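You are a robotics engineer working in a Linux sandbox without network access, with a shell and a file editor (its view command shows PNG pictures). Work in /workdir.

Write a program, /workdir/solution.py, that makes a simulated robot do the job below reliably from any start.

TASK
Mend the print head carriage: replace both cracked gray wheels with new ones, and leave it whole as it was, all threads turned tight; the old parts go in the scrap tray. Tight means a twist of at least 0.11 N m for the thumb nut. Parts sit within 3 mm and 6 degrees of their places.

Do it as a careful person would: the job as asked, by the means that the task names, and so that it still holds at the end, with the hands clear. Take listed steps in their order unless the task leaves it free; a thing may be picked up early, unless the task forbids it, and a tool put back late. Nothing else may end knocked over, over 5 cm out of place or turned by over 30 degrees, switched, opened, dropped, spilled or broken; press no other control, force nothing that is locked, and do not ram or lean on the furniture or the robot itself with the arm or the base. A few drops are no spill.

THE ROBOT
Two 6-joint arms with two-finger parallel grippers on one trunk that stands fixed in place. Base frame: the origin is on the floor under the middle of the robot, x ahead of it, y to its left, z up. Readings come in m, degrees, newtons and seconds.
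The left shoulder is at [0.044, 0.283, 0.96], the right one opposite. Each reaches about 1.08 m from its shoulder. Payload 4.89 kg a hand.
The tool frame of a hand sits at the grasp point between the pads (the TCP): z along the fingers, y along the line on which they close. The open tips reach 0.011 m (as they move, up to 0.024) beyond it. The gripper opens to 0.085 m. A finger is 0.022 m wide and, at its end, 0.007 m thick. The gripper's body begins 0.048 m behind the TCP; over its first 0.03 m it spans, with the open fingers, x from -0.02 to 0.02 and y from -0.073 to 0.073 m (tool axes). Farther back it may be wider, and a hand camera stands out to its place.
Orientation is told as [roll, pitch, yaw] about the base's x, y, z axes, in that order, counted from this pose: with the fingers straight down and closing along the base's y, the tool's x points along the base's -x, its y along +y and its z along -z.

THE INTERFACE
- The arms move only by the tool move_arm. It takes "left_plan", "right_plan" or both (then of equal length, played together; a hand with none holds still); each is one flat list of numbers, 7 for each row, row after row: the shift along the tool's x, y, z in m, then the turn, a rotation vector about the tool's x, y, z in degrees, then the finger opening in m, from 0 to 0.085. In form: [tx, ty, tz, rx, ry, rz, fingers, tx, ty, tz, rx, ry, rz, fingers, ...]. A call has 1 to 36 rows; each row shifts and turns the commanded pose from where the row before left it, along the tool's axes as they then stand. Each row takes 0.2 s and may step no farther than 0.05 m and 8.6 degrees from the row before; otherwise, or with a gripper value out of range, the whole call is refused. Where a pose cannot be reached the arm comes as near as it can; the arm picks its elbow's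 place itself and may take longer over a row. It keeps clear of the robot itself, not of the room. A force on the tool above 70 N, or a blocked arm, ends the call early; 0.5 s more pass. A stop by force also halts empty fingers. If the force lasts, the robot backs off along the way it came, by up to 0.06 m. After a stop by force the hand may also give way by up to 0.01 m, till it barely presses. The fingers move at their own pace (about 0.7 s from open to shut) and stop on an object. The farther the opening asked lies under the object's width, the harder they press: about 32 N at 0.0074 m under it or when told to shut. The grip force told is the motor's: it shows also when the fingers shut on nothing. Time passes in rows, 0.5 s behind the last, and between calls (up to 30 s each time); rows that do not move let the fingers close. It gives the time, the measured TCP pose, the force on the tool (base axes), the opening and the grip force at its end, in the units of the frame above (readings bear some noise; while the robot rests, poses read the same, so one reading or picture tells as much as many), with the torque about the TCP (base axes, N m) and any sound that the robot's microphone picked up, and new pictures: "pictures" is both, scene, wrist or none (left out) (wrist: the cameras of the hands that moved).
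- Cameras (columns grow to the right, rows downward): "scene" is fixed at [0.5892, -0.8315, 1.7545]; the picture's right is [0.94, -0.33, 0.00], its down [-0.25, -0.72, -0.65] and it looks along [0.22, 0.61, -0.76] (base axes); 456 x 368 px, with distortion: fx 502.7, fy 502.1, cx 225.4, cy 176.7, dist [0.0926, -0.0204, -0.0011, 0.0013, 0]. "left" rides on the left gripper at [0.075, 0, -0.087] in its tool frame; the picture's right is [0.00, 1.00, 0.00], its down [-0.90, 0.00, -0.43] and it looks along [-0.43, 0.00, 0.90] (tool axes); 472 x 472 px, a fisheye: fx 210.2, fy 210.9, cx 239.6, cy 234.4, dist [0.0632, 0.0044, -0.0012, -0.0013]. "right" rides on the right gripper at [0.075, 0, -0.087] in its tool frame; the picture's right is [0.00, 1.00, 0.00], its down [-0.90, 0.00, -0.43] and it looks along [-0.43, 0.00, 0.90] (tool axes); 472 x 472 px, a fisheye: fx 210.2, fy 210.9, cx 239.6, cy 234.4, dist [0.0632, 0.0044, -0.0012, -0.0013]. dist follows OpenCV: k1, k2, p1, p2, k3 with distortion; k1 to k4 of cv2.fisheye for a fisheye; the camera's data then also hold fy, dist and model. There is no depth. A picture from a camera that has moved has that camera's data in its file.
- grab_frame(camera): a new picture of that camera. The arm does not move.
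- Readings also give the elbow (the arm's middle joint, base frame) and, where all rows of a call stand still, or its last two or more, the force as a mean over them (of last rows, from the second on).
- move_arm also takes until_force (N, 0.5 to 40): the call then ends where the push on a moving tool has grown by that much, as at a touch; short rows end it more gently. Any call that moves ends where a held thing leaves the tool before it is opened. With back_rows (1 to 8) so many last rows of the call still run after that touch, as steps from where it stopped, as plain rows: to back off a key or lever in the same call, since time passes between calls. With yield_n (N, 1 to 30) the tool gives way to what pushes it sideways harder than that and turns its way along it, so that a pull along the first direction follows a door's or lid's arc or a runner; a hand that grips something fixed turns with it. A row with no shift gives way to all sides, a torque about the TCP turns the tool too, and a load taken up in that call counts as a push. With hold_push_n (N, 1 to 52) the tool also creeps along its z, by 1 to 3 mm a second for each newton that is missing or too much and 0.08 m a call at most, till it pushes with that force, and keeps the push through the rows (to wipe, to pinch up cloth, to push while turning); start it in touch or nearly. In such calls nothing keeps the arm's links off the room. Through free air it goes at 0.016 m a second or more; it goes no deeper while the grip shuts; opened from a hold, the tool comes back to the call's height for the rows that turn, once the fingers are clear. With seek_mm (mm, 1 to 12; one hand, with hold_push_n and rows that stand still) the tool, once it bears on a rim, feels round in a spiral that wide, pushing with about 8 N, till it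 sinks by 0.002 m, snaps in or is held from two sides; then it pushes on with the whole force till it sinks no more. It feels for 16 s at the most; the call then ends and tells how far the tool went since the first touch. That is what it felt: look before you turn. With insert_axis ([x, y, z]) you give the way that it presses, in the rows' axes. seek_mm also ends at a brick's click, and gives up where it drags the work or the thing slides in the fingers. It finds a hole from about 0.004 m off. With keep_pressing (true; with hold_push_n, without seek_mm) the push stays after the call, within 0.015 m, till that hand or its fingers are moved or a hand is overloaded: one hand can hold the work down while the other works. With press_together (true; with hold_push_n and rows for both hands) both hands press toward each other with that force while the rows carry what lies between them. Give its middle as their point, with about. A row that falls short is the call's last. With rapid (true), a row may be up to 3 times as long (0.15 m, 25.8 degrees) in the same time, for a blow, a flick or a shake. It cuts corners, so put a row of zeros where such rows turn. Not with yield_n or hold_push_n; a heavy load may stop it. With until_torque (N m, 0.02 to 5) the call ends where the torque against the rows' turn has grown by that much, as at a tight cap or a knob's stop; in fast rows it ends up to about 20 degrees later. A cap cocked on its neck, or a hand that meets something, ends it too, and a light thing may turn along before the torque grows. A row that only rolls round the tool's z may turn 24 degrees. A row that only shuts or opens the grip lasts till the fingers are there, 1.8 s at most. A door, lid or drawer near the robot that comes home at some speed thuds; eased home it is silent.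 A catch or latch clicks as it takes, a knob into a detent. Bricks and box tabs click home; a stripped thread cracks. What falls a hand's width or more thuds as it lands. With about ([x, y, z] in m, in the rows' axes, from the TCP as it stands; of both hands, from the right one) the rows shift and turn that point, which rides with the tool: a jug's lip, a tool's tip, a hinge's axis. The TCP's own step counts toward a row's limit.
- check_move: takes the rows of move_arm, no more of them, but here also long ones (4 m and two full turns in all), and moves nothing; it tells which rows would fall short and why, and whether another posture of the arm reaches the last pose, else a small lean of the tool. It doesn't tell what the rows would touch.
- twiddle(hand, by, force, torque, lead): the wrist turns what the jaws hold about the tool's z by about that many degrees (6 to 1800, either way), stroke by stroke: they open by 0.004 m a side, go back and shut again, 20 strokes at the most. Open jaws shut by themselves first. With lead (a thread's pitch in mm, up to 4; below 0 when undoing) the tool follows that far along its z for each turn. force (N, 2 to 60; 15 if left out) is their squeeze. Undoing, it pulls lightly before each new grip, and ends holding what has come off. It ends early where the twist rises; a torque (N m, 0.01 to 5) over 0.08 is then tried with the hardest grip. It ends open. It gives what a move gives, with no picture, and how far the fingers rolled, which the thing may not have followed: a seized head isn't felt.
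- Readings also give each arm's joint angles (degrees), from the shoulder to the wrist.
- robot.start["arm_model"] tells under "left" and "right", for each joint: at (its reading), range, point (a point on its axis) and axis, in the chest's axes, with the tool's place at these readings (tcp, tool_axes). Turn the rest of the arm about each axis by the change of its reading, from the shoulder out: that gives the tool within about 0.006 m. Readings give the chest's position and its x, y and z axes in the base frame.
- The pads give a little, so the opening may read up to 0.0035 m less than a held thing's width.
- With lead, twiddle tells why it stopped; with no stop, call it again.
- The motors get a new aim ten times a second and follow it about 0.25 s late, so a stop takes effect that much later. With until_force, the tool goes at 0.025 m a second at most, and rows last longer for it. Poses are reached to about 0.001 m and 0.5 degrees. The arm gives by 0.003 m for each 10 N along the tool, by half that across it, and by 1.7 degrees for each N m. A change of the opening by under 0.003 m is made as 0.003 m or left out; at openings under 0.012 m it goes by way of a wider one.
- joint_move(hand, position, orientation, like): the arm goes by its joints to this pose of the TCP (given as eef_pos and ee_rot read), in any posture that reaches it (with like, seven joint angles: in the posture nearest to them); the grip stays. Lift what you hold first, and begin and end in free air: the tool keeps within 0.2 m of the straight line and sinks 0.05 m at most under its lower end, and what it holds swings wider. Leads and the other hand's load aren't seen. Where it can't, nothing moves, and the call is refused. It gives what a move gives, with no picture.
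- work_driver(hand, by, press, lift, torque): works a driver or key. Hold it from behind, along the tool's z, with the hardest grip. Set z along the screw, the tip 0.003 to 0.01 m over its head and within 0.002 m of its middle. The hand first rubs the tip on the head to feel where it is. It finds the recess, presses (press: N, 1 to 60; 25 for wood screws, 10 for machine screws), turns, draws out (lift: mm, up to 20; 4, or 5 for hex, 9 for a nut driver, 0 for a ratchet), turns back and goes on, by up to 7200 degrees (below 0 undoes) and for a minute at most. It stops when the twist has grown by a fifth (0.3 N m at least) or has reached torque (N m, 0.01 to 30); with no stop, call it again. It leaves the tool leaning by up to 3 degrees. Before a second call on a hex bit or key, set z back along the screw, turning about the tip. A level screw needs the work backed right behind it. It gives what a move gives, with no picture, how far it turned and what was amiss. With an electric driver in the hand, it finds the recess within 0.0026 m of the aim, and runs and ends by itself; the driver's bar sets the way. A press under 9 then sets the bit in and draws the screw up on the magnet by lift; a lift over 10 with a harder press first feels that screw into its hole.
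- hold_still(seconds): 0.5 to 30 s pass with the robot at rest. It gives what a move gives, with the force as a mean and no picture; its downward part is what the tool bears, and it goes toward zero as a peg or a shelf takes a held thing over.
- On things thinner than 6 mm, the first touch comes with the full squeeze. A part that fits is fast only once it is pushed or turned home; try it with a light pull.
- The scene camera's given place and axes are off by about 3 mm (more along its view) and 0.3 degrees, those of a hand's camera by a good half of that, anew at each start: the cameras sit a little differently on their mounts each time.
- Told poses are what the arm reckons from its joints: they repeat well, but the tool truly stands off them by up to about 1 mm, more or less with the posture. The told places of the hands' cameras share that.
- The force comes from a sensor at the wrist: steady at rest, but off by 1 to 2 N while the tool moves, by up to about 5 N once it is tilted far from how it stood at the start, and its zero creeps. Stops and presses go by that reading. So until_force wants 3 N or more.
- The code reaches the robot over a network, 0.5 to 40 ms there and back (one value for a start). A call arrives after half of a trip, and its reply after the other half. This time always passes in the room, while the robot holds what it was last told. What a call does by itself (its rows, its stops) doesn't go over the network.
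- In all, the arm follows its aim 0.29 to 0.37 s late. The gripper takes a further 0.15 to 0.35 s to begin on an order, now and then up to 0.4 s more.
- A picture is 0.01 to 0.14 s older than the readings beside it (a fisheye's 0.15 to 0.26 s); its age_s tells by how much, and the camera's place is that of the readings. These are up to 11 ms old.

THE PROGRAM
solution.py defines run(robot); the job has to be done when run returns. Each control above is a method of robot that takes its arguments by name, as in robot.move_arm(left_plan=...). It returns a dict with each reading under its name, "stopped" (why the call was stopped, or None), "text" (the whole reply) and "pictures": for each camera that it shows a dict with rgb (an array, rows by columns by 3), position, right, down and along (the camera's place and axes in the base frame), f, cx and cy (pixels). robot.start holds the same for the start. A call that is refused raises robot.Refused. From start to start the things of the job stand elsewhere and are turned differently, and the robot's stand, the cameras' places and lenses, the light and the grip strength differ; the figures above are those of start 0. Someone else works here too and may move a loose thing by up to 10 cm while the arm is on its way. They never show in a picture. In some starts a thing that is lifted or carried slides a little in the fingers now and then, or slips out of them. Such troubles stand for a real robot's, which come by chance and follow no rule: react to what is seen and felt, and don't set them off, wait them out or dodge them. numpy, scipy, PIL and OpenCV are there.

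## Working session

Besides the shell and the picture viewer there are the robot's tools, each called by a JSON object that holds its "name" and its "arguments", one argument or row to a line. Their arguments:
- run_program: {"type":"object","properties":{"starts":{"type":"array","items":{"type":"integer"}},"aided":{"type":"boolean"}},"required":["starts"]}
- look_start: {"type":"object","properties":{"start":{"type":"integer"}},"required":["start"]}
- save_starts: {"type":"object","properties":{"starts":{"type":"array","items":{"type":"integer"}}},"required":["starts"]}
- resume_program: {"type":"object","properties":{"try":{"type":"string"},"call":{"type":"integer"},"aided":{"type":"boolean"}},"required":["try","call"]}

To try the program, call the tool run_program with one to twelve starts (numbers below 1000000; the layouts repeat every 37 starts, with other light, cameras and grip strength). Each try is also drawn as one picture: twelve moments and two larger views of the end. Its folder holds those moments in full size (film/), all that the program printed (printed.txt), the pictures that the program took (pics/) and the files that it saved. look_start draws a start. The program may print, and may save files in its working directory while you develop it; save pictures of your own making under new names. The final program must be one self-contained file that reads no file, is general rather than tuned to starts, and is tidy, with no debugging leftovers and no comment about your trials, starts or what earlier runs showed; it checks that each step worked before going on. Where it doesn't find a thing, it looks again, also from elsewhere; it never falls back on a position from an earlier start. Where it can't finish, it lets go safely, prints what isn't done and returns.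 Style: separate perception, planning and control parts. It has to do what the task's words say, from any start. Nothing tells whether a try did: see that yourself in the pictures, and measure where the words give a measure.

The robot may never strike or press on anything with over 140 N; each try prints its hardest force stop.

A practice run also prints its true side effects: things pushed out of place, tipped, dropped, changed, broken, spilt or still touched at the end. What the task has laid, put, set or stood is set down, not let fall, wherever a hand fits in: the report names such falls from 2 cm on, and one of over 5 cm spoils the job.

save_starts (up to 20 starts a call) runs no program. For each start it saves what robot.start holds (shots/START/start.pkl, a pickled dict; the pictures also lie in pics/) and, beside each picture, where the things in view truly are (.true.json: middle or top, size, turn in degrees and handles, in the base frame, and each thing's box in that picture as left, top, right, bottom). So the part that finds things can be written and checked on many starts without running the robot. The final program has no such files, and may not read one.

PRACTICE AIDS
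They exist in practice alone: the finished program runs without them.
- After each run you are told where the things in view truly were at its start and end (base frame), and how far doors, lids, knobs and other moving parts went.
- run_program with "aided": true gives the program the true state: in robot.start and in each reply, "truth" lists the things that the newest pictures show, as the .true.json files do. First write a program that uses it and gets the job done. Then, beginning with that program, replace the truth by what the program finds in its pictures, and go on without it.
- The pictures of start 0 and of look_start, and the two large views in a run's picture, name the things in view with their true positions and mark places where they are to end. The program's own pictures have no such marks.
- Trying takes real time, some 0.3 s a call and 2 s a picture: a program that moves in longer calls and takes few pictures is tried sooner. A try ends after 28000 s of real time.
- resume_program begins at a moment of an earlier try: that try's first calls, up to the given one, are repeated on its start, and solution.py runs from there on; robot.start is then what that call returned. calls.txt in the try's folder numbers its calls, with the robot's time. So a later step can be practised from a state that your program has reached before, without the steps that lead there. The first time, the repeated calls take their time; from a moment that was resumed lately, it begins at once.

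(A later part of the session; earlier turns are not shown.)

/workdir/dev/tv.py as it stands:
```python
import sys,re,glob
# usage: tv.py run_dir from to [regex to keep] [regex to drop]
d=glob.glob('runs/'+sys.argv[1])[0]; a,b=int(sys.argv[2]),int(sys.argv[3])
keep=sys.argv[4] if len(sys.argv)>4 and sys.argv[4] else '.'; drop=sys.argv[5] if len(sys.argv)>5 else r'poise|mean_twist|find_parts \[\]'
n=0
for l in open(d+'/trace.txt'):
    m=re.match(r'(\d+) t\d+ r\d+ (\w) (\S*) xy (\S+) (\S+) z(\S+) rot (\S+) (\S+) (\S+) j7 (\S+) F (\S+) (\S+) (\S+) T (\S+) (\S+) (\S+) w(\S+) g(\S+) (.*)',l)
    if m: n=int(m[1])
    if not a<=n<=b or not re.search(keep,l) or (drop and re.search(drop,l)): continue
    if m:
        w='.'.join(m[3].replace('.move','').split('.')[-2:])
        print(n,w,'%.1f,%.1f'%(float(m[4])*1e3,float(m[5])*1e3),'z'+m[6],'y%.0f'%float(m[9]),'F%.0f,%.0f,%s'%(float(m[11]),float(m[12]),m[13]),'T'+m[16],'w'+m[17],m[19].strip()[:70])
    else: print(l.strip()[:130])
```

{"name": "run_program", "arguments": {
  "starts": [1,2,5,6,8,12,13,14,17,21,31,32],
  "aided": true
}}

```text
start 1: the program ran to its end; ended at 1358 s after 824 calls; force stops 0; side effects: none; picture: runs/020_start1/film.png
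truly, at the start (base frame, m): print head carriage middle [0.775, 0.24, 0.769], turned -67.0 degrees; brass spacer middle [0.782, 0.273, 0.754], turned -67.0 degrees; roller wheel middle [0.64, 0.278, 0.745], turned -27.0 degrees; aluminum spacer middle [0.782, 0.273, 0.775], turned -67.0 degrees; brass spacer middle [0.804, 0.222, 0.754], turned -67.0 degrees; roller wheel middle [0.824, 0.379, 0.745], turned 76.0 degrees; brass spacer middle [0.756, 0.232, 0.754], turned -67.0 degrees; roller wheel middle [0.756, 0.232, 0.764], turned -67.0 degrees; aluminum spacer middle [0.756, 0.232, 0.775], turned -67.0 degrees; front plate middle [0.775, 0.24, 0.79], turned -67.0 degrees; thumb nut middle [0.782, 0.273, 0.79], turned -67.0 degrees; thumb nut middle [0.804, 0.222, 0.79], turned -67.0 degrees; thumb nut middle [0.756, 0.232, 0.79], turned -67.0 degrees; cracked gray wheel middle [0.782, 0.273, 0.764], turned -67.0 degrees; cracked gray wheel middle [0.804, 0.222, 0.764], turned -67.0 degrees; scrap tray inside top [0.79, -0.04, 0.744], turned -90.0 degrees
truly, at the end (base frame, m): print head carriage middle [0.774, 0.239, 0.769], turned -68.0 degrees; brass spacer middle [0.782, 0.273, 0.754], turned -67.0 degrees; roller wheel middle [0.782, 0.273, 0.764], turned -157.0 degrees; aluminum spacer middle [0.782, 0.273, 0.775], turned -105.0 degrees; brass spacer middle [0.803, 0.221, 0.754], turned -68.0 degrees; roller wheel middle [0.803, 0.221, 0.764], turned -27.0 degrees; brass spacer middle [0.755, 0.231, 0.754], turned -68.0 degrees; roller wheel middle [0.755, 0.231, 0.764], turned -68.0 degrees; aluminum spacer middle [0.755, 0.231, 0.775], turned -67.0 degrees; front plate middle [0.774, 0.239, 0.79], turned -67.0 degrees; thumb nut middle [0.782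, 0.273, 0.79], turned 13.0 degrees; thumb nut middle [0.803, 0.221, 0.79], turned 165.0 degrees; thumb nut middle [0.755, 0.232, 0.79], turned -130.0 degrees; cracked gray wheel middle [0.781, -0.036, 0.749], turned 172.0 degrees; cracked gray wheel middle [0.808, -0.046, 0.749], turned -39.0 degrees; scrap tray inside top [0.79, -0.04, 0.744], turned -90.0 degrees
[287] Trying again: DROP spacer off k0
[394] Trying again: DROP cracked wheel off k1
[527] Trying again: the fingers missed the front plate
[824] The carriage is mended.

start 2: the program ran to its end; ended at 1496 s after 862 calls; force stops 0; side effects: none; picture: runs/020_start2/film.png
truly, at the start (base frame, m): print head carriage middle [0.745, 0.284, 0.769], turned -96.0 degrees; roller wheel middle [0.882, 0.077, 0.745], turned 11.0 degrees; roller wheel middle [0.904, 0.236, 0.745], turned 20.0 degrees; roller wheel middle [0.724, 0.287, 0.764], turned -96.0 degrees; front plate middle [0.744, 0.284, 0.79], turned -96.0 degrees; thumb nut middle [0.767, 0.31, 0.79], turned -96.0 degrees; thumb nut middle [0.761, 0.254, 0.79], turned -96.0 degrees; thumb nut middle [0.724, 0.287, 0.79], turned -96.0 degrees; cracked gray wheel middle [0.767, 0.31, 0.764], turned -96.0 degrees; cracked gray wheel middle [0.761, 0.254, 0.764], turned -96.0 degrees; scrap tray inside top [0.769, 0.095, 0.744], turned 44.0 degrees; scrap tray middle [0.769, 0.095, 0.751], turned 44.0 degrees
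truly, at the end (base frame, m): print head carriage middle [0.744, 0.285, 0.769], turned -96.0 degrees; roller wheel middle [0.761, 0.255, 0.764], turned -100.0 degrees; roller wheel middle [0.767, 0.311, 0.764], turned 47.0 degrees; roller wheel middle [0.724, 0.287, 0.764], turned -96.0 degrees; front plate middle [0.744, 0.285, 0.79], turned -97.0 degrees; thumb nut middle [0.767, 0.311, 0.79], turned -116.0 degrees; thumb nut middle [0.761, 0.255, 0.79], turned -38.0 degrees; thumb nut middle [0.724, 0.287, 0.79], turned 6.0 degrees; cracked gray wheel middle [0.758, 0.094, 0.749], turned -43.0 degrees; cracked gray wheel middle [0.785, 0.087, 0.749], turned -151.0 degrees; scrap tray inside top [0.769, 0.093, 0.744], turned 45.0 degrees
[303] Trying again: DROP spacer off k1
[366] Trying again: DROP cracked wheel off k2
[440] Trying again: DROP cracked wheel off k0
[862] The carriage is mended.

start 5: the program ran to its end; ended at 1771 s after 1060 calls; force stops 0; side effects: none; picture: runs/020_start5/film.png
truly, at the start (base frame, m): print head carriage middle [0.787, 0.125, 0.769], turned -155.0 degrees; brass spacer middle [0.821, 0.118, 0.754], turned -155.0 degrees; roller wheel middle [0.885, 0.511, 0.745], turned -176.0 degrees; aluminum spacer middle [0.821, 0.118, 0.775], turned -155.0 degrees; brass spacer middle [0.77, 0.095, 0.754], turned -155.0 degrees; roller wheel middle [0.753, 0.412, 0.745], turned -168.0 degrees; aluminum spacer middle [0.77, 0.095, 0.775], turned -155.0 degrees; roller wheel middle [0.779, 0.143, 0.764], turned -155.0 degrees; front plate middle [0.787, 0.125, 0.79], turned -155.0 degrees; thumb nut middle [0.821, 0.118, 0.79], turned -155.0 degrees; thumb nut middle [0.77, 0.095, 0.79], turned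 -155.0 degrees; thumb nut middle [0.779, 0.143, 0.79], turned -155.0 degrees; cracked gray wheel middle [0.821, 0.118, 0.764], turned -155.0 degrees; cracked gray wheel middle [0.77, 0.095, 0.764], turned -155.0 degrees; scrap tray inside top [0.84, -0.04, 0.744], turned -90.0 degrees
truly, at the end (base frame, m): print head carriage middle [0.788, 0.124, 0.769], turned -155.0 degrees; brass spacer middle [0.821, 0.117, 0.754], turned -155.0 degrees; roller wheel middle [0.822, 0.117, 0.764], turned 133.0 degrees; aluminum spacer middle [0.822, 0.117, 0.775], turned 166.0 degrees; brass spacer middle [0.771, 0.094, 0.754], turned -155.0 degrees; roller wheel middle [0.771, 0.094, 0.764], turned 175.0 degrees; aluminum spacer middle [0.771, 0.094, 0.775], turned -137.0 degrees; roller wheel middle [0.779, 0.142, 0.764], turned -155.0 degrees; front plate middle [0.788, 0.123, 0.79], turned -155.0 degrees; thumb nut middle [0.822, 0.117, 0.79], turned 4.0 degrees; thumb nut middle [0.771, 0.094, 0.79], turned 7.0 degrees; thumb nut middle [0.779, 0.142, 0.79], turned 28.0 degrees; cracked gray wheel middle [0.83, -0.036, 0.749], turned 174.0 degrees; cracked gray wheel middle [0.858, -0.046, 0.749], turned -52.0 degrees; scrap tray inside top [0.84, -0.041, 0.744], turned -90.0 degrees
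[272] Trying again: DROP front plate off k1
[289] Trying again: something is in the way of the hand
[311] Trying again: something is in the way of the hand
[457] Trying again: the fingers missed the new wheel
[520] Trying again: DROP spacer on k3
[690] Trying again: DROP thumb nut on k2
[1060] The carriage is mended.

start 6: the program ran to its end; ended at 1174 s after 640 calls; force stops 0; side effects: none; picture: runs/020_start6/film.png
truly, at the start (base frame, m): print head carriage middle [0.825, 0.055, 0.769], turned -112.0 degrees; brass spacer middle [0.854, 0.073, 0.754], turned -112.0 degrees; roller wheel middle [0.918, 0.336, 0.745], turned 149.0 degrees; brass spacer middle [0.833, 0.021, 0.754], turned -112.0 degrees; roller wheel middle [0.89, 0.214, 0.745], turned -19.0 degrees; aluminum spacer middle [0.833, 0.021, 0.775], turned -112.0 degrees; brass spacer middle [0.806, 0.062, 0.754], turned -112.0 degrees; roller wheel middle [0.806, 0.062, 0.764], turned -112.0 degrees; aluminum spacer middle [0.806, 0.062, 0.775], turned -112.0 degrees; front plate middle [0.824, 0.055, 0.79], turned -112.0 degrees; thumb nut middle [0.854, 0.073, 0.79], turned -112.0 degrees; thumb nut middle [0.833, 0.021, 0.79], turned -112.0 degrees; thumb nut middle [0.806, 0.062, 0.79], turned -112.0 degrees; cracked gray wheel middle [0.854, 0.073, 0.764], turned -112.0 degrees; cracked gray wheel middle [0.833, 0.021, 0.764], turned -112.0 degrees; scrap tray inside top [0.94, -0.14, 0.744], turned -90.0 degrees
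truly, at the end (base frame, m): print head carriage middle [0.821, 0.065, 0.769], turned -98.0 degrees; roller wheel middle [0.918, 0.336, 0.745], turned 149.0 degrees; aluminum spacer middle [0.859, 0.383, 0.745], turned -48.0 degrees; brass spacer middle [0.836, 0.034, 0.754], turned -98.0 degrees; roller wheel middle [0.89, 0.214, 0.745], turned -19.0 degrees; aluminum spacer middle [0.926, 0.265, 0.745], turned -22.0 degrees; brass spacer middle [0.8, 0.067, 0.754], turned -98.0 degrees; roller wheel middle [0.8, 0.067, 0.764], turned -98.0 degrees; aluminum spacer middle [0.8, 0.068, 0.775], turned -98.0 degrees; front plate middle [0.82, 0.275, 0.749], turned -91.0 degrees; thumb nut middle [0.898, 0.15, 0.746], turned -175.0 degrees; thumb nut middle [0.802, -0.061, 0.746], turned 124.0 degrees; thumb nut middle [0.815, 0.185, 0.746], turned 157.0 degrees; cracked gray wheel middle [0.844, 0.089, 0.764], turned -98.0 degrees; cracked gray wheel middle [0.805, 0.36, 0.745], turned 125.0 degrees; scrap tray inside top [0.94, -0.14, 0.744], turned -90.0 degrees
[305] Trying again: DROP spacer off k0
[398] Trying again: the spacer is not to be seen
[444] Trying again: the spacer is not to be seen
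[495] Trying again: the cracked wheel lies out of reach
[522] Trying again: the cracked wheel lies out of reach
[551] Trying again: the cracked wheel lies out of reach
[580] Trying again: the cracked wheel lies out of reach
[609] Trying again: the cracked wheel lies out of reach
[638] Trying again: the cracked wheel lies out of reach
[640] Not done: put a cracked wheel in the scrap tray; put a cracked wheel in the scrap tray; put on a new wheel; put on a new wheel; put on a spacer; put on a spacer; put on a front plate; screw on a thumb nut; screw on a thumb nut; screw on a thumb nut; tighten a thumb nut; tighten a thumb nut; tighten a thumb nut; set the carriage back in its place

start 8: the program ran to its end; ended at 707 s after 376 calls; force stops 0; side effects: xc nut2 on the floor; picture: runs/020_start8/film.png
truly, at the start (base frame, m): print head carriage middle [0.763, 0.114, 0.769], turned -86.0 degrees; roller wheel middle [0.785, 0.284, 0.745], turned -74.0 degrees; roller wheel middle [0.832, 0.321, 0.745], turned 123.0 degrees; aluminum spacer middle [0.784, 0.087, 0.775], turned -86.0 degrees; roller wheel middle [0.742, 0.112, 0.764], turned -86.0 degrees; front plate middle [0.762, 0.113, 0.79], turned -86.0 degrees; thumb nut middle [0.781, 0.143, 0.79], turned -86.0 degrees; thumb nut middle [0.784, 0.087, 0.79], turned -86.0 degrees; thumb nut middle [0.742, 0.112, 0.79], turned -86.0 degrees; cracked gray wheel middle [0.781, 0.143, 0.764], turned -86.0 degrees; cracked gray wheel middle [0.784, 0.087, 0.764], turned -86.0 degrees; scrap tray inside top [0.922, 0.063, 0.744], turned -1.0 degrees
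truly, at the end (base frame, m): print head carriage middle [0.772, 0.116, 0.769], turned -75.0 degrees; roller wheel middle [0.785, 0.284, 0.745], turned -74.0 degrees; roller wheel middle [0.832, 0.321, 0.745], turned 123.0 degrees; aluminum spacer middle [0.798, 0.094, 0.775], turned -75.0 degrees; roller wheel middle [0.752, 0.111, 0.764], turned -75.0 degrees; aluminum spacer middle [0.752, 0.111, 0.775], turned -75.0 degrees; front plate middle [0.772, 0.116, 0.79], turned -75.0 degrees; thumb nut middle [0.807, 0.23, 0.746], turned -173.0 degrees; thumb nut middle [0.801, 0.0, 0.746], turned 85.0 degrees; cracked gray wheel middle [0.798, 0.094, 0.764], turned -75.0 degrees; scrap tray inside top [0.922, 0.063, 0.744], turned -1.0 degrees
[225] Trying again: DROP thumb nut off k0
[255] Trying again: the thumb nut is not to be seen
[285] Trying again: the thumb nut is not to be seen
[315] Trying again: the thumb nut is not to be seen
[345] Trying again: the thumb nut is not to be seen
[375] Trying again: the thumb nut is not to be seen
[376] Not done: take off a thumb nut; take off a front plate; take off a spacer; take off a spacer; put a cracked wheel in the scrap tray; put a cracked wheel in the scrap tray; put on a new wheel; put on a new wheel; put on a spacer; put on a spacer; put on a front plate; screw on a thumb nut; screw on a thumb nut; screw on a thumb nut; tighten a thumb nut; tighten a thumb nut; tighten a thumb nut; set the carriage back in its place

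start 12: the program ran to its end; ended at 1949 s after 1110 calls; force stops 0; side effects: none; picture: runs/020_start12/film.png
truly, at the start (base frame, m): print head carriage middle [0.78, 0.466, 0.769], turned -75.0 degrees; roller wheel middle [0.664, 0.189, 0.745], turned -133.0 degrees; roller wheel middle [0.643, -0.007, 0.745], turned -97.0 degrees; roller wheel middle [0.76, 0.461, 0.764], turned -75.0 degrees; front plate middle [0.779, 0.466, 0.79], turned -75.0 degrees; thumb nut middle [0.792, 0.498, 0.79], turned -75.0 degrees; thumb nut middle [0.806, 0.444, 0.79], turned -75.0 degrees; thumb nut middle [0.76, 0.461, 0.79], turned -75.0 degrees; cracked gray wheel middle [0.792, 0.498, 0.764], turned -75.0 degrees; cracked gray wheel middle [0.806, 0.444, 0.764], turned -75.0 degrees; scrap tray inside top [0.833, 0.106, 0.744], turned 127.0 degrees
truly, at the end (base frame, m): print head carriage middle [0.78, 0.466, 0.769], turned -75.0 degrees; roller wheel middle [0.806, 0.444, 0.764], turned 170.0 degrees; roller wheel middle [0.792, 0.498, 0.764], turned -28.0 degrees; roller wheel middle [0.76, 0.461, 0.764], turned -75.0 degrees; front plate middle [0.78, 0.465, 0.79], turned -75.0 degrees; thumb nut middle [0.792, 0.498, 0.79], turned 174.0 degrees; thumb nut middle [0.807, 0.444, 0.79], turned 16.0 degrees; thumb nut middle [0.76, 0.461, 0.79], turned -32.0 degrees; cracked gray wheel middle [0.821, 0.107, 0.749], turned -177.0 degrees; cracked gray wheel middle [0.848, 0.099, 0.749], turned -178.0 degrees; scrap tray inside top [0.833, 0.106, 0.744], turned 127.0 degrees
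[173] Trying again: the thumb nut slipped out of the fingers
[245] Trying again: DROP thumb nut off k1
[338] Trying again: the thumb nut slipped out of the fingers
[497] Trying again: the cracked wheel slipped out of the fingers
[568] Trying again: DROP new wheel on k2
[735] Trying again: the thumb nut slipped out of the fingers
[862] Trying again: DROP thumb nut on k2
[1110] The carriage is mended.

start 13: the program ran to its end; ended at 1459 s after 881 calls; force stops 0; side effects: none; picture: runs/020_start13/film.png
truly, at the start (base frame, m): print head carriage middle [0.676, 0.203, 0.769], turned -25.0 degrees; roller wheel middle [0.748, 0.052, 0.745], turned -146.0 degrees; aluminum spacer middle [0.66, 0.233, 0.775], turned -25.0 degrees; roller wheel middle [0.783, 0.459, 0.745], turned 75.0 degrees; roller wheel middle [0.668, 0.185, 0.764], turned -25.0 degrees; front plate middle [0.676, 0.203, 0.79], turned -25.0 degrees; thumb nut middle [0.66, 0.233, 0.79], turned -25.0 degrees; thumb nut middle [0.71, 0.21, 0.79], turned -25.0 degrees; thumb nut middle [0.668, 0.185, 0.79], turned -25.0 degrees; cracked gray wheel middle [0.66, 0.233, 0.764], turned -25.0 degrees; cracked gray wheel middle [0.71, 0.21, 0.764], turned -25.0 degrees; scrap tray inside top [0.79, -0.09, 0.744], turned -90.0 degrees; scrap tray middle [0.79, -0.09, 0.751], turned -90.0 degrees
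truly, at the end (base frame, m): print head carriage middle [0.677, 0.203, 0.769], turned -25.0 degrees; brass spacer middle [0.66, 0.233, 0.754], turned -25.0 degrees; roller wheel middle [0.711, 0.21, 0.764], turned 178.0 degrees; aluminum spacer middle [0.66, 0.233, 0.775], turned -67.0 degrees; roller wheel middle [0.66, 0.233, 0.764], turned -26.0 degrees; roller wheel middle [0.668, 0.185, 0.764], turned -25.0 degrees; front plate middle [0.677, 0.203, 0.79], turned -25.0 degrees; thumb nut middle [0.66, 0.233, 0.79], turned -70.0 degrees; thumb nut middle [0.711, 0.21, 0.79], turned -147.0 degrees; thumb nut middle [0.668, 0.185, 0.79], turned -116.0 degrees; cracked gray wheel middle [0.782, -0.086, 0.749], turned -11.0 degrees; cracked gray wheel middle [0.806, -0.096, 0.749], turned 123.0 degrees; scrap tray inside top [0.79, -0.09, 0.744], turned -90.0 degrees
[264] Trying again: DROP front plate off k1
[341] Trying again: DROP spacer off k1
[482] Trying again: the new wheel slipped out of the fingers
[559] Trying again: DROP spacer on k2
[881] The carriage is mended.

start 14: the program ran to its end; ended at 608 s after 361 calls; force stops 0; side effects: none; picture: runs/020_start14/film.png
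truly, at the start (base frame, m): print head carriage middle [0.727, 0.005, 0.769], turned -23.0 degrees; brass spacer middle [0.709, 0.035, 0.754], turned -23.0 degrees; roller wheel middle [0.768, 0.32, 0.745], turned -100.0 degrees; aluminum spacer middle [0.709, 0.035, 0.775], turned -23.0 degrees; brass spacer middle [0.761, 0.012, 0.754], turned -23.0 degrees; roller wheel middle [0.883, 0.253, 0.745], turned -117.0 degrees; roller wheel middle [0.719, -0.014, 0.764], turned -23.0 degrees; front plate middle [0.727, 0.005, 0.79], turned -23.0 degrees; thumb nut middle [0.709, 0.035, 0.79], turned -23.0 degrees; thumb nut middle [0.761, 0.012, 0.79], turned -23.0 degrees; thumb nut middle [0.719, -0.014, 0.79], turned -23.0 degrees; cracked gray wheel middle [0.709, 0.035, 0.764], turned -23.0 degrees; cracked gray wheel middle [0.761, 0.012, 0.764], turned -23.0 degrees; scrap tray inside top [0.867, 0.054, 0.744], turned -84.0 degrees; scrap tray middle [0.867, 0.054, 0.751], turned -84.0 degrees
truly, at the end (base frame, m): print head carriage middle [0.739, 0.002, 0.769], turned -17.0 degrees; brass spacer middle [0.718, 0.029, 0.754], turned -17.0 degrees; roller wheel middle [0.768, 0.32, 0.745], turned -100.0 degrees; aluminum spacer middle [0.718, 0.029, 0.775], turned -17.0 degrees; brass spacer middle [0.771, 0.013, 0.754], turned -17.0 degrees; roller wheel middle [0.883, 0.253, 0.745], turned -117.0 degrees; aluminum spacer middle [0.772, 0.013, 0.775], turned -17.0 degrees; brass spacer middle [0.733, -0.018, 0.754], turned -17.0 degrees; roller wheel middle [0.733, -0.018, 0.764], turned -17.0 degrees; aluminum spacer middle [0.733, -0.018, 0.775], turned -17.0 degrees; front plate middle [0.776, 0.066, 0.749], turned -56.0 degrees; thumb nut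 middle [0.704, 0.12, 0.746], turned 119.0 degrees; thumb nut middle [0.764, 0.12, 0.746], turned 160.0 degrees; thumb nut middle [0.716, -0.115, 0.746], turned 105.0 degrees; cracked gray wheel middle [0.718, 0.029, 0.764], turned -17.0 degrees; cracked gray wheel middle [0.771, 0.013, 0.764], turned -17.0 degrees
[253] Trying again: DROP front plate off k0
[275] Trying again: the fingers missed the front plate
[297] Trying again: the fingers missed the front plate
[319] Trying again: the fingers missed the front plate
[341] Trying again: the fingers missed the front plate
[357] Trying again: the fingers missed the front plate
[361] Not done: take off a front plate; take off a spacer; take off a spacer; put a cracked wheel in the scrap tray; put a cracked wheel in the scrap tray; put on a new wheel; put on a new wheel; put on a spacer; put on a spacer; put on a front plate; screw on a thumb nut; screw on a thumb nut; screw on a thumb nut; tighten a thumb nut; tighten a thumb nut; tighten a thumb nut; set the carriage back in its place

start 17: the program ran to its end; ended at 1029 s after 623 calls; force stops 0; side effects: none; picture: runs/020_start17/film.png
truly, at the start (base frame, m): print head carriage middle [0.902, 0.357, 0.769], turned -128.0 degrees; brass spacer middle [0.935, 0.367, 0.754], turned -128.0 degrees; roller wheel middle [0.803, 0.364, 0.745], turned 30.0 degrees; aluminum spacer middle [0.935, 0.367, 0.775], turned -128.0 degrees; brass spacer middle [0.9, 0.322, 0.754], turned -128.0 degrees; roller wheel middle [0.835, 0.478, 0.745], turned 114.0 degrees; brass spacer middle [0.885, 0.369, 0.754], turned -128.0 degrees; roller wheel middle [0.885, 0.369, 0.764], turned -128.0 degrees; aluminum spacer middle [0.885, 0.369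, 0.775], turned -128.0 degrees; front plate middle [0.901, 0.357, 0.79], turned -128.0 degrees; thumb nut middle [0.935, 0.367, 0.79], turned -128.0 degrees; thumb nut middle [0.9, 0.322, 0.79], turned -128.0 degrees; thumb nut middle [0.885, 0.369, 0.79], turned -128.0 degrees; cracked gray wheel middle [0.935, 0.367, 0.764], turned -128.0 degrees; cracked gray wheel middle [0.9, 0.322, 0.764], turned -128.0 degrees; scrap tray inside top [0.783, 0.177, 0.744], turned -160.0 degrees
truly, at the end (base frame, m): print head carriage middle [0.897, 0.362, 0.769], turned -122.0 degrees; brass spacer middle [0.929, 0.375, 0.754], turned -122.0 degrees; roller wheel middle [0.9, 0.327, 0.764], turned 55.0 degrees; aluminum spacer middle [0.929, 0.375, 0.775], turned -166.0 degrees; brass spacer middle [0.9, 0.327, 0.754], turned -122.0 degrees; roller wheel middle [0.929, 0.375, 0.764], turned 94.0 degrees; aluminum spacer middle [0.899, 0.327, 0.775], turned -48.0 degrees; brass spacer middle [0.88, 0.372, 0.754], turned -122.0 degrees; roller wheel middle [0.88, 0.372, 0.764], turned -122.0 degrees; aluminum spacer middle [0.88, 0.372, 0.775], turned -121.0 degrees; front plate middle [0.965, 0.329, 0.749], turned -100.0 degrees; thumb nut middle [0.926, 0.475, 0.746], turned -120.0 degrees; thumb nut middle [0.875, 0.239, 0.746], turned -30.0 degrees; thumb nut middle [0.797, 0.419, 0.746], turned -5.0 degrees; cracked gray wheel middle [0.77, 0.179, 0.749], turned 176.0 degrees; cracked gray wheel middle [0.798, 0.174, 0.749], turned 155.0 degrees
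[272] Trying again: DROP spacer off k1
[397] Trying again: DROP cracked wheel off k0
[548] Trying again: DROP front plate on k3
[567] Trying again: something is in the way of the hand
[580] Trying again: something is in the way of the hand
[593] Trying again: something is in the way of the hand
[606] Trying again: something is in the way of the hand
[619] Trying again: something is in the way of the hand
[623] Not done: put on a front plate; screw on a thumb nut; screw on a thumb nut; screw on a thumb nut; tighten a thumb nut; tighten a thumb nut; tighten a thumb nut; set the carriage back in its place

start 21: the program ran to its end; ended at 1447 s after 889 calls; force stops 0; side effects: none; picture: runs/020_start21/film.png
truly, at the start (base frame, m): print head carriage middle [0.791, 0.255, 0.769], turned -110.0 degrees; roller wheel middle [0.661, 0.169, 0.745], turned 102.0 degrees; aluminum spacer middle [0.819, 0.274, 0.775], turned -110.0 degrees; roller wheel middle [0.824, 0.032, 0.745], turned 19.0 degrees; roller wheel middle [0.771, 0.262, 0.764], turned -110.0 degrees; aluminum spacer middle [0.771, 0.262, 0.775], turned -110.0 degrees; front plate middle [0.79, 0.255, 0.79], turned -110.0 degrees; thumb nut middle [0.819, 0.274, 0.79], turned -110.0 degrees; thumb nut middle [0.8, 0.222, 0.79], turned -110.0 degrees; thumb nut middle [0.771, 0.262, 0.79], turned -110.0 degrees; cracked gray wheel middle [0.819, 0.274, 0.764], turned -110.0 degrees; cracked gray wheel middle [0.8, 0.222, 0.764], turned -110.0 degrees; scrap tray inside top [0.708, 0.048, 0.744], turned 172.0 degrees; scrap tray middle [0.708, 0.048, 0.751], turned 172.0 degrees
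truly, at the end (base frame, m): print head carriage middle [0.791, 0.254, 0.769], turned -110.0 degrees; roller wheel middle [0.819, 0.274, 0.764], turned 134.0 degrees; aluminum spacer middle [0.819, 0.274, 0.775], turned -151.0 degrees; roller wheel middle [0.8, 0.221, 0.764], turned -103.0 degrees; roller wheel middle [0.771, 0.261, 0.764], turned -110.0 degrees; aluminum spacer middle [0.772, 0.261, 0.775], turned -110.0 degrees; front plate middle [0.791, 0.255, 0.79], turned -110.0 degrees; thumb nut middle [0.819, 0.274, 0.79], turned 177.0 degrees; thumb nut middle [0.8, 0.221, 0.79], turned 37.0 degrees; thumb nut middle [0.772, 0.261, 0.79], turned 83.0 degrees; cracked gray wheel middle [0.697, 0.051, 0.749], turned 176.0 degrees; cracked gray wheel middle [0.722, 0.042, 0.749], turned -34.0 degrees; scrap tray inside top [0.708, 0.048, 0.744], turned 172.0 degrees
[241] Trying again: the thumb nut takes the carriage with it
[277] Trying again: DROP thumb nut off k0
[360] Trying again: DROP spacer off k0
[524] Trying again: DROP new wheel on k3
[889] The carriage is mended.

start 31: the program ran to its end; ended at 1469 s after 849 calls; force stops 0; side effects: none; picture: runs/020_start31/film.png
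truly, at the start (base frame, m): print head carriage middle [0.676, 0.077, 0.769], turned -114.0 degrees; roller wheel middle [0.796, 0.207, 0.745], turned 52.0 degrees; brass spacer middle [0.683, 0.044, 0.754], turned -114.0 degrees; roller wheel middle [0.653, 0.259, 0.745], turned -75.0 degrees; aluminum spacer middle [0.683, 0.044, 0.775], turned -114.0 degrees; brass spacer middle [0.658, 0.086, 0.754], turned -114.0 degrees; roller wheel middle [0.658, 0.086, 0.764], turned -114.0 degrees; aluminum spacer middle [0.658, 0.086, 0.775], turned -114.0 degrees; front plate middle [0.676, 0.078, 0.79], turned -114.0 degrees; thumb nut middle [0.706, 0.095, 0.79], turned -114.0 degrees; thumb nut middle [0.683, 0.044, 0.79], turned -114.0 degrees; thumb nut middle [0.658, 0.086, 0.79], turned -114.0 degrees; cracked gray wheel middle [0.706, 0.095, 0.764], turned -114.0 degrees; cracked gray wheel middle [0.683, 0.044, 0.764], turned -114.0 degrees; scrap tray inside top [0.79, -0.14, 0.744], turned -90.0 degrees; scrap tray middle [0.79, -0.14, 0.751], turned -90.0 degrees
truly, at the end (base frame, m): print head carriage middle [0.676, 0.078, 0.769], turned -114.0 degrees; brass spacer middle [0.705, 0.095, 0.754], turned -113.0 degrees; roller wheel middle [0.705, 0.095, 0.764], turned 64.0 degrees; brass spacer middle [0.682, 0.044, 0.754], turned -113.0 degrees; roller wheel middle [0.682, 0.044, 0.764], turned -22.0 degrees; aluminum spacer middle [0.683, 0.044, 0.775], turned -166.0 degrees; brass spacer middle [0.657, 0.086, 0.754], turned -114.0 degrees; roller wheel middle [0.657, 0.086, 0.764], turned -114.0 degrees; aluminum spacer middle [0.656, 0.086, 0.775], turned -114.0 degrees; front plate middle [0.676, 0.078, 0.79], turned -114.0 degrees; thumb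 nut middle [0.705, 0.095, 0.79], turned -34.0 degrees; thumb nut middle [0.682, 0.044, 0.79], turned 111.0 degrees; thumb nut middle [0.657, 0.086, 0.79], turned -102.0 degrees; cracked gray wheel middle [0.778, -0.134, 0.749], turned -140.0 degrees; cracked gray wheel middle [0.801, -0.147, 0.749], turned 150.0 degrees; scrap tray inside top [0.79, -0.14, 0.744], turned -90.0 degrees
[228] Trying again: DROP thumb nut off k1
[282] Trying again: the front plate slipped out of the fingers
[400] Trying again: DROP cracked wheel off k2
[449] Trying again: DROP new wheel on k3
[849] The carriage is mended.

start 32: the program ran to its end; ended at 1470 s after 848 calls; force stops 0; side effects: none; picture: runs/020_start32/film.png
truly, at the start (base frame, m): print head carriage middle [0.744, 0.314, 0.769], turned -133.0 degrees; roller wheel middle [0.644, 0.047, 0.745], turned -165.0 degrees; roller wheel middle [0.78, 0.21, 0.745], turned -87.0 degrees; roller wheel middle [0.729, 0.328, 0.764], turned -133.0 degrees; front plate middle [0.743, 0.314, 0.79], turned -133.0 degrees; thumb nut middle [0.777, 0.321, 0.79], turned -133.0 degrees; thumb nut middle [0.739, 0.28, 0.79], turned -133.0 degrees; thumb nut middle [0.729, 0.328, 0.79], turned -133.0 degrees; cracked gray wheel middle [0.777, 0.321, 0.764], turned -133.0 degrees; cracked gray wheel middle [0.739, 0.28, 0.764], turned -133.0 degrees; scrap tray inside top [0.783, 0.04, 0.744], turned 74.0 degrees; scrap tray middle [0.783, 0.04, 0.751], turned 74.0 degrees
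truly, at the end (base frame, m): print head carriage middle [0.743, 0.314, 0.769], turned -134.0 degrees; roller wheel middle [0.738, 0.279, 0.764], turned -128.0 degrees; roller wheel middle [0.777, 0.32, 0.764], turned -97.0 degrees; roller wheel middle [0.728, 0.328, 0.764], turned -133.0 degrees; front plate middle [0.742, 0.314, 0.79], turned -134.0 degrees; thumb nut middle [0.777, 0.32, 0.79], turned -46.0 degrees; thumb nut middle [0.738, 0.28, 0.79], turned 34.0 degrees; thumb nut middle [0.728, 0.328, 0.79], turned -125.0 degrees; cracked gray wheel middle [0.771, 0.045, 0.749], turned 179.0 degrees; cracked gray wheel middle [0.798, 0.038, 0.749], turned 146.0 degrees; scrap tray inside top [0.783, 0.04, 0.744], turned 74.0 degrees
[99] Trying again: DROP thumb nut off k1
[203] Trying again: DROP thumb nut off k0
[369] Trying again: DROP spacer off k0
[848] The carriage is mended.
```

```bash
cd /workdir; python dev/tv.py 020_start6 298 525 '#|pluck|lift|set_down|seize' 'poise|mean_twist|look_round|find_parts \[\]|weight|rise'
```

```text
# spot [860. 355.]
# route [[863. 195.]]
305 set_down._t 862.2,189.4 z75.4 y66 F0,0,-0.2 T0.00 w32.5 
# PRINT Trying again: DROP spacer off k0
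# find_fallen Lie(spacer 865.7,234.4 z5.5 bottom -0.5 tilt 90 axis -176) truth 867.0,232.0 z6.0 tilt 90 cpu 0
# find_fallen Lie(spacer 866.3,233.7 z5.5 bottom -0.5 tilt 90 axis -174) truth 867.0,232.0 z6.0 tilt 90 cpu 0
# spot [850. 380.]
# grip_for Grip(862.3,233.7 z1.5 yaw 0 open 21.1)
322 _t.travel 862.4,233.7 z76.1 y0 F-0,0,-0.1 T-0.01 w20.9 
326 pluck.descend 862.5,233.9 z1.4 y0 F0,-0,0.0 T0.02 w20.9 
327 seize.jaws 862.4,233.9 z1.3 y0 F0,-0,0.1 T0.01 w11.3 
# way_out [0. 0.]
328 relay.pluck 862.3,233.8 z3.2 y0 F0,0,-0.7 T0.01 w11.3 
330 pluck.draw_off 861.7,233.7 z75.8 y0 F1,0,-0.2 T0.00 w11.3 
# route [[861.5 315. ]]
332 _t.travel 861.8,315.0 z76.3 y1 F0,0,-0.5 T0.01 w11.3 
333 _t.travel 850.0,379.5 z76.0 y1 F-0,1,-0.3 T0.00 w11.3 
334 set_down.descend 850.4,379.3 z13.4 y1 F-0,0,-0.3 T0.01 w11.3 
335 set_down.touch 850.2,379.3 z1.3 y1 F1,0,0.5 T0.02 w11.3 stopped in row 9 (left hand): TOUCH
336 let_go.jaws 850.2,379.3 z1.3 y1 F1,-0,0.1 T0.01 w19.1 
# find_fallen None truth 855.0,379.0 z6.0 tilt 90 cpu 0
# find_fallen None truth 855.0,379.0 z6.0 tilt 90 cpu 0
# find_fallen None truth 855.0,379.0 z6.0 tilt 90 cpu 0
# find_fallen None truth 855.0,379.0 z6.0 tilt 90 cpu 1
# find_fallen None truth 855.0,379.0 z6.0 tilt 90 cpu 0
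# PRINT Trying again: the spacer is not to be seen
# find_fallen None truth 855.0,379.0 z6.0 tilt 90 cpu 0
# find_fallen None truth 855.0,379.0 z6.0 tilt 90 cpu 1
# find_fallen None truth 855.0,379.0 z6.0 tilt 90 cpu 0
# PRINT Trying again: the spacer is not to be seen
# find_fallen Lie(spacer 854.1,380.6 z5.5 bottom -0.5 tilt 90 axis 179) truth 855.0,379.0 z6.0 tilt 90 cpu 0
# spot [850. 380.]
456 seize.jaws 861.0,381.4 z7.6 y7 F-1,-0,-1.3 T0.03 w11.3 
458 _t.travel 854.1,380.6 z75.8 y-158 F-1,-1,-1.4 T0.11 w11.3 
459 set_down.descend 854.1,380.7 z21.0 y-158 F-1,-0,-1.5 T0.03 w11.3 
460 set_down.touch 854.1,380.6 z7.5 y-158 F0,-0,-0.8 T0.05 w11.3 stopped in row 9 (left hand): TOUCH
461 let_go.jaws 854.1,380.6 z7.5 y-158 F-0,-1,-1.4 T0.06 w19.1 
# find_fallen Lie(spacer 858.4,384.4 z5.5 bottom 0.0 tilt 0 axis 0) truth 859.0,383.0 z5.0 tilt 180 cpu 1
# is_roomy True
# find_tray [(0.9395,-0.1395,90.0) 0.8750]
# count_scrapped 0
# fit_base [(0.8200,0.0666,262.0) 0.8977] moved [-0.5  0.5] -0.2
# spot [805. 360.]
# route [[828.4  -9.2] [731.   -3.2] [769.  297.6]]
484 _t.travel 828.3,-9.1 z75.7 y6 F-0,0,0.0 T0.00 w23.2 
485 _t.travel 731.2,-3.2 z75.8 y6 F0,-0,-0.1 T0.01 w23.2 
486 _t.travel 768.8,296.7 z76.2 y6 F-0,0,-0.3 T0.00 w23.2 
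487 _t.travel 804.6,360.6 z76.2 y6 F-0,0,-0.3 T0.01 w23.2 
488 set_down.descend 805.0,361.0 z13.9 y6 F0,0,-0.3 T0.01 w23.2 
489 set_down.touch 804.5,360.8 z2.5 y6 F-0,0,0.4 T0.01 w23.2 stopped in row 8 (left hand): TOUCH
490 let_go.jaws 804.5,360.8 z2.5 y6 F-0,0,-0.0 T0.01 w31.6 
# find_parts [(0.8067,0.3616,0.0)]
# PRINT Trying again: the cracked wheel lies out of reach
# find_tray [(0.9395,-0.1395,90.0) 0.8750]
# count_scrapped 0
# find_parts [(0.8056,0.3624,0.0)]
# find_parts [(0.8052,0.3624,0.0)]
# is_roomy True
# spot [805. 360.]
514 _t.travel 805.0,359.5 z76.6 y6 F-0,0,-0.6 T0.01 w24.1 
515 set_down.descend 805.3,359.8 z14.4 y6 F-0,0,-0.1 T0.00 w24.1 
516 set_down.touch 805.2,359.6 z2.4 y6 F0,1,1.3 T0.01 w24.1 stopped in row 9 (left hand): TOUCH
517 let_go.jaws 805.1,359.6 z2.4 y6 F0,1,0.6 T0.01 w32.8 
# find_parts [(0.8096,0.3617,0.0)]
# PRINT Trying again: the cracked wheel lies out of reach
# find_tray [(0.9395,-0.1395,90.0) 0.7750]
# count_scrapped 0
```

```bash
cd /workdir && python dev/tv.py 020_start14 248 300 . 'poise|mean_twist|look_round|find_parts \[\]|weight|rise'; echo;  python dev/tv.py 020_start17 545 582 . 'poise|mean_twist|look_round|find_parts \[\]|weight|rise'; echo; python dev/tv.py 020_start5 270 335 . 'poise|mean_twist|look_round|find_parts \[\]|weight|rise'
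```

```text
248 grip_on_stud.descend 742.4,11.6 z49.0 y-107 F-0,0,0.4 T0.02 w22.4 
249 grip.jaws 742.5,11.7 z49.2 y-107 F-0,0,0.6 T0.02 w13.9 
251 take.draw_off 742.5,11.8 z75.8 y-107 F0,0,-0.1 T0.00 w13.9 
# spot [825. 180.]
# route [[611.8  59.4] [694.4 227.5]]
253 set_down._t 647.5,45.8 z76.0 y-107 F0,0,-0.1 T0.02 w34.0 
# PRINT Trying again: DROP front plate off k0
# find_fallen Lie(front plate 772.2,62.2 z20.5 bottom 9.5 tilt 0 axis 0) truth 776.0,66.0 z9.0 tilt 180 cpu 1
# find_fallen Lie(front plate 769.6,60.7 z25.9 bottom 13.9 tilt 2 axis -24) truth 776.0,66.0 z9.0 tilt 180 cpu 1
# is_roomy False
# spot [825. 180.]
# grip_for Grip(769.6,60.7 z21.9 yaw 40 open 24.9)
270 _t.travel 769.8,60.8 z76.4 y40 F0,0,-0.0 T0.02 w24.8 
274 pluck.descend 769.6,60.4 z22.0 y40 F-0,0,0.2 T0.02 w24.5 
275 seize.jaws 769.6,60.4 z22.0 y40 F0,0,0.3 T0.02 w0.0 
# PRINT Trying again: the fingers missed the front plate
276 let_go.jaws 769.6,60.3 z22.0 y40 F0,0,0.3 T0.02 w8.0 
# find_fallen Lie(front plate 769.7,61.9 z26.9 bottom 13.3 tilt 4 axis 56) truth 776.0,66.0 z9.0 tilt 180 cpu 1
# is_roomy False
# spot [825. 180.]
# grip_for Grip(769.7,61.9 z22.9 yaw 30 open 24.1)
286 _t.travel 770.7,62.0 z76.0 y30 F0,0,0.0 T0.02 w24.8 
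296 pluck.descend 769.4,62.2 z22.9 y30 F-1,0,0.9 T0.03 w24.8 
297 seize.jaws 769.4,62.2 z22.8 y30 F-1,0,0.8 T0.02 w0.0 
# PRINT Trying again: the fingers missed the front plate
298 let_go.jaws 769.4,62.2 z22.8 y30 F-1,0,0.8 T0.02 w8.0 

545 grip.jaws 754.6,290.4 z7.5 y0 F-0,0,0.8 T-0.01 w14.1 
# route [[830.8 288.7]]
547 _t.travel 830.7,287.9 z75.6 y-35 F-0,0,0.1 T-0.02 w14.1 
548 sight._t 905.6,352.8 z76.1 y-35 F-0,0,0.6 T-0.01 w34.1 
# PRINT Trying again: DROP front plate on k3
# find_fallen Lie(front plate 954.2,332.0 z24.7 bottom 10.9 tilt 5 axis 55) truth 964.0,329.0 z9.0 tilt 180 cpu 1
# find_fallen Lie(front plate 953.1,331.9 z25.0 bottom 12.7 tilt 3 axis 42) truth 964.0,329.0 z9.0 tilt 180 cpu 1
# spot [765. 295.]
565 _t.travel 958.0,333.4 z75.6 y-162 F0,0,0.8 T0.00 w44.0 
566 lower_onto.descend 957.8,333.8 z20.1 y-162 F0,0,0.7 T-0.01 w44.0 stopped in row 14 (left hand): TOUCH
567 lower_onto.descend 958.0,333.4 z18.1 y-162 F0,1,1.7 T-0.04 w44.0 stopped in row 3 (left hand): TOUCH
# PRINT Trying again: something is in the way of the hand
568 let_go.jaws 958.0,333.3 z18.2 y-162 F0,0,1.1 T-0.02 w51.9 
# find_fallen Lie(front plate 952.0,331.1 z25.9 bottom 13.8 tilt 2 axis -120) truth 964.0,329.0 z9.0 tilt 180 cpu 1
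# spot [765. 295.]
578 _t.travel 956.6,330.3 z76.8 y168 F0,1,0.6 T-0.02 w43.6 
579 lower_onto.descend 957.0,330.6 z18.4 y168 F0,1,2.0 T-0.02 w44.0 stopped in row 14 (left hand): TOUCH
580 lower_onto.descend 956.9,330.7 z18.3 y168 F1,0,1.2 T0.00 w44.0 stopped in row 2 (left hand): TOUCH
# PRINT Trying again: something is in the way of the hand
581 let_go.jaws 956.9,330.7 z18.3 y168 F0,0,0.9 T-0.01 w51.9 

# unmoved [(0.7986,0.1258,214.2) 0.7636] moved [0.2 0.1] -0.2
# spot [845. 265.]
# route [[873.3 237.5]]
272 set_down._t 853.4,203.7 z75.6 y-56 F0,-0,0.3 T0.00 w34.0 
# PRINT Trying again: DROP front plate off k1
# find_fallen Lie(front plate 844.5,187.1 z19.0 bottom 0.0 tilt 18 axis 46) truth 843.0,196.0 z16.0 tilt 22 cpu 1
# is_roomy False
# spot [870. 255.]
# grip_for Grip(844.5,187.1 z15.0 yaw 100 open 26.8)
281 _t.travel 844.1,187.1 z76.3 y-80 F0,0,0.2 T0.01 w27.1 
288 pluck.descend 844.4,187.1 z18.3 y-81 F1,0,1.9 T0.01 w27.1 stopped in row 12 (left hand): TOUCH
289 pluck.descend 844.5,187.3 z18.3 y-81 F1,1,2.0 T0.00 w27.1 stopped in row 1 (left hand): TOUCH
# PRINT Trying again: something is in the way of the hand
290 let_go.jaws 844.4,187.1 z17.9 y-81 F1,0,1.7 T0.02 w35.2 
# find_fallen Lie(front plate 842.1,186.1 z19.0 bottom 0.0 tilt 19 axis 41) truth 840.0,195.0 z16.0 tilt 22 cpu 1
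# is_roomy False
# spot [865. 255.]
# grip_for Grip(842.1,186.1 z15.0 yaw 100 open 27.8)
300 _t.travel 842.3,186.1 z76.0 y-80 F0,-0,0.2 T0.03 w27.6 
310 pluck.descend 842.0,186.4 z17.3 y-80 F1,-0,3.0 T0.04 w27.1 
311 pluck.descend 842.2,186.5 z17.4 y-80 F0,0,2.3 T0.00 w27.6 stopped in row 1 (left hand): TOUCH
# PRINT Trying again: something is in the way of the hand
312 let_go.jaws 842.2,186.5 z16.9 y-80 F0,0,1.7 T0.00 w35.5 
# find_fallen Lie(front plate 839.2,186.5 z19.3 bottom 0.0 tilt 21 axis 39) truth 837.0,195.0 z16.0 tilt 21 cpu 1
# is_roomy False
# spot [845. 260.]
# grip_for Grip(839.2,186.5 z15.3 yaw 90 open 28.5)
322 _t.travel 839.2,186.7 z75.7 y-90 F0,-0,0.2 T0.00 w28.3 
332 pluck.descend 839.4,187.0 z17.1 y-90 F1,0,1.6 T0.02 w28.3 stopped in row 11 (left hand): TOUCH
333 seize.jaws 839.9,187.0 z19.4 y-90 F1,0,3.4 T0.01 w16.1 
# way_out [0. 0.]
334 relay.pluck 840.0,187.3 z20.4 y-90 F0,0,4.0 T-0.01 w15.6 
```

```bash
cd /workdir && cat dev/pk.py dev/dr.py dev/lay.py | head -80; ls runs/020_start6 runs/020_start6/film | head -40; ls shots | wc -l
```

```text
import pickle,sys,numpy as np,cv2
from PIL import Image
def load(f):
    P=[]
    with open(f,'rb') as h:
        while True:
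            try: P.append(pickle.load(h))
            except EOFError: return P
def sheet(ims,n,out='dev/m.png'):
    ims=list(ims)
    while len(ims)%n: ims.append(np.zeros_like(ims[0]))
    Image.fromarray(np.vstack([np.hstack(ims[k:k+n]) for k in range(0,len(ims),n)])).save(out)
def crop(p,box=(160,150,320,310),sc=2):
    im=cv2.resize(p['pic']['rgb'][box[1]:box[3],box[0]:box[2]],None,fx=sc,fy=sc,interpolation=cv2.INTER_CUBIC)
    cv2.putText(im,f"{p['call']} {p['tag']}",(3,14),0,0.45,(255,255,0),1); return im
import sys,glob; sys.path.insert(0,'dev')
from pk import *
def samples(pat='018_*'):
    out=[]
    for d in sorted(glob.glob('runs/'+pat)):
        try: D=load(d+'/drops.pks')
        except FileNotFoundError: continue
        P=load(d+'/pics.pks')
        for s in D:
            s['run']=d; s['pics']=[p for p in P if s['calls'][0]<p['call']<=s['calls'][1]]
            s['before']=[p for p in P if p['call']<=s['calls'][0]][-1]
            out.append(s)
    return out

import sol
from sol import *
KINDS={k.name:k for k in (NUT,PLATE,SPACER,OLD_WHEEL,NEW_WHEEL)}
TN={'thumb nut':NUT,'aluminum spacer':SPACER,'cracked gray wheel':OLD_WHEEL,'roller wheel':NEW_WHEEL,'front plate':PLATE}
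def scene(s):
    """views, kind, carriage, known [(kind or None, solid)]"""
    views=[View(p['pic'],p['mount'],p['w']) for p in s['pics']]
    car=Pose(*s['carriage']); c,sh=max((fit_base(v,car) for v in views),key=lambda f:f[1])
    if sh>.3: car=c
    order=[(NUT,0),(NUT,1),(NUT,2),(PLATE,None),(SPACER,0),(SPACER,1),(OLD_WHEEL,0),(OLD_WHEEL,1),(NEW_WHEEL,0),(NEW_WHEEL,1)]
    known=[(None,car.points(x)) for x in POSTS]; on=[]
    for i,((k,st),ps) in enumerate(zip(order,s['parts'])):
        if i==s['index']: continue
        if ps is None:
            spot=BLOCK if st is None else STUDS[st]; z=s['tops'][i]-.012 if k is NUT else k.seat
            known+=[(k,car.points(x+[*spot,z])) for x in k.solids]; on.append(np.append(car.point(spot),TABLE+z+.006))
        elif k is PLATE:
            t=[t for p in s['pics'] for t in p['truth'] if t['name']=='front plate']
            known+=[(k,Pose(ps[0],t[0]['yaw'] if t else 0).points(x)) for x in k.solids]
    on+=[np.append(car.point(STUDS[2]),TABLE+z) for z in (.0245,.0355)]
    T={}
    for p in s['pics']+[s['before']]:
        for t in p['truth']:
            if t['name'] in TN and t['name']!='front plate' and not (p is s['before'] and (t['name']==s['truth']['name'])): T[(t['name'],tuple(np.round(t['centre'],2)))]=t
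    for t in T.values():
        c=np.array(t['centre']); k=TN[t['name']]
        if np.linalg.norm(c-s['truth']['centre'])<.003 or any(np.linalg.norm(c-o)<.005 for o in on): continue
        h=.006 if t['tilt']%180<10 or t['tilt']%180>170 or k is SPACER else .012
        known.append((k,cylinder(k.radius+(.002 if k is SPACER and t['tilt']%180 else 0),c[2]-h,c[2]+h,c[:2])))
    return views,KINDS[s['kind']],car,known

class Sc:
    def __init__(s,car,tray,known):
        s.car,s.tray=car,tray; s.orange=[x for k,x in known if k is NUT]; s.gray=[x for k,x in known if k is not NUT]
    def floor(s,xy): return 0.0095*(outside_of(s.car,BASE_SIZE,xy)==0)+TRAY_FLOOR*(outside_of(s.tray,TRAY_INSIDE,xy)==0)
    def bears(s,p): return (p[...,0]<1.06)&(p[...,0]>0.56)
import json,glob,numpy as np
def things(st):
    T=[]
    for f in glob.glob(f'shots/{st}/pics/*.true.json'):
        for t in json.load(open(f))['things']:
            p=t.get('centre') or t.get('top')
            if not any(t['name']==u['name'] and np.allclose(p,u.get('centre') or u.get('top'),atol=0.003) for u in T): T.append(t)
    return T
if __name__=='__main__':
    L=np.array([0.06,0.42]);R=np.array([0.06,-0.42])
    for st in range(37):
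        T=things(st)
        def f(t):
            p=np.array((t.get('centre') or t['top'])[:2]); return '(%.2f,%.2f|L%.2f R%.2f)'%(*p,np.linalg.norm(p-L),np.linalg.norm(p-R))
        c=[t for t in T if t['name']=='print head carriage']
runs/020_start6:
calls.txt
film
film.png
pics
pics.pks
printed.txt
solution.py
trace.txt

runs/020_start6/film:
00_0s.png
01_37s.png
02_82s.png
03_130s.png
04_185s.png
05_261s.png
06_409s.png
07_571s.png
08_710s.png
09_831s.png
10_1024s.png
11_1174s.png
37
```

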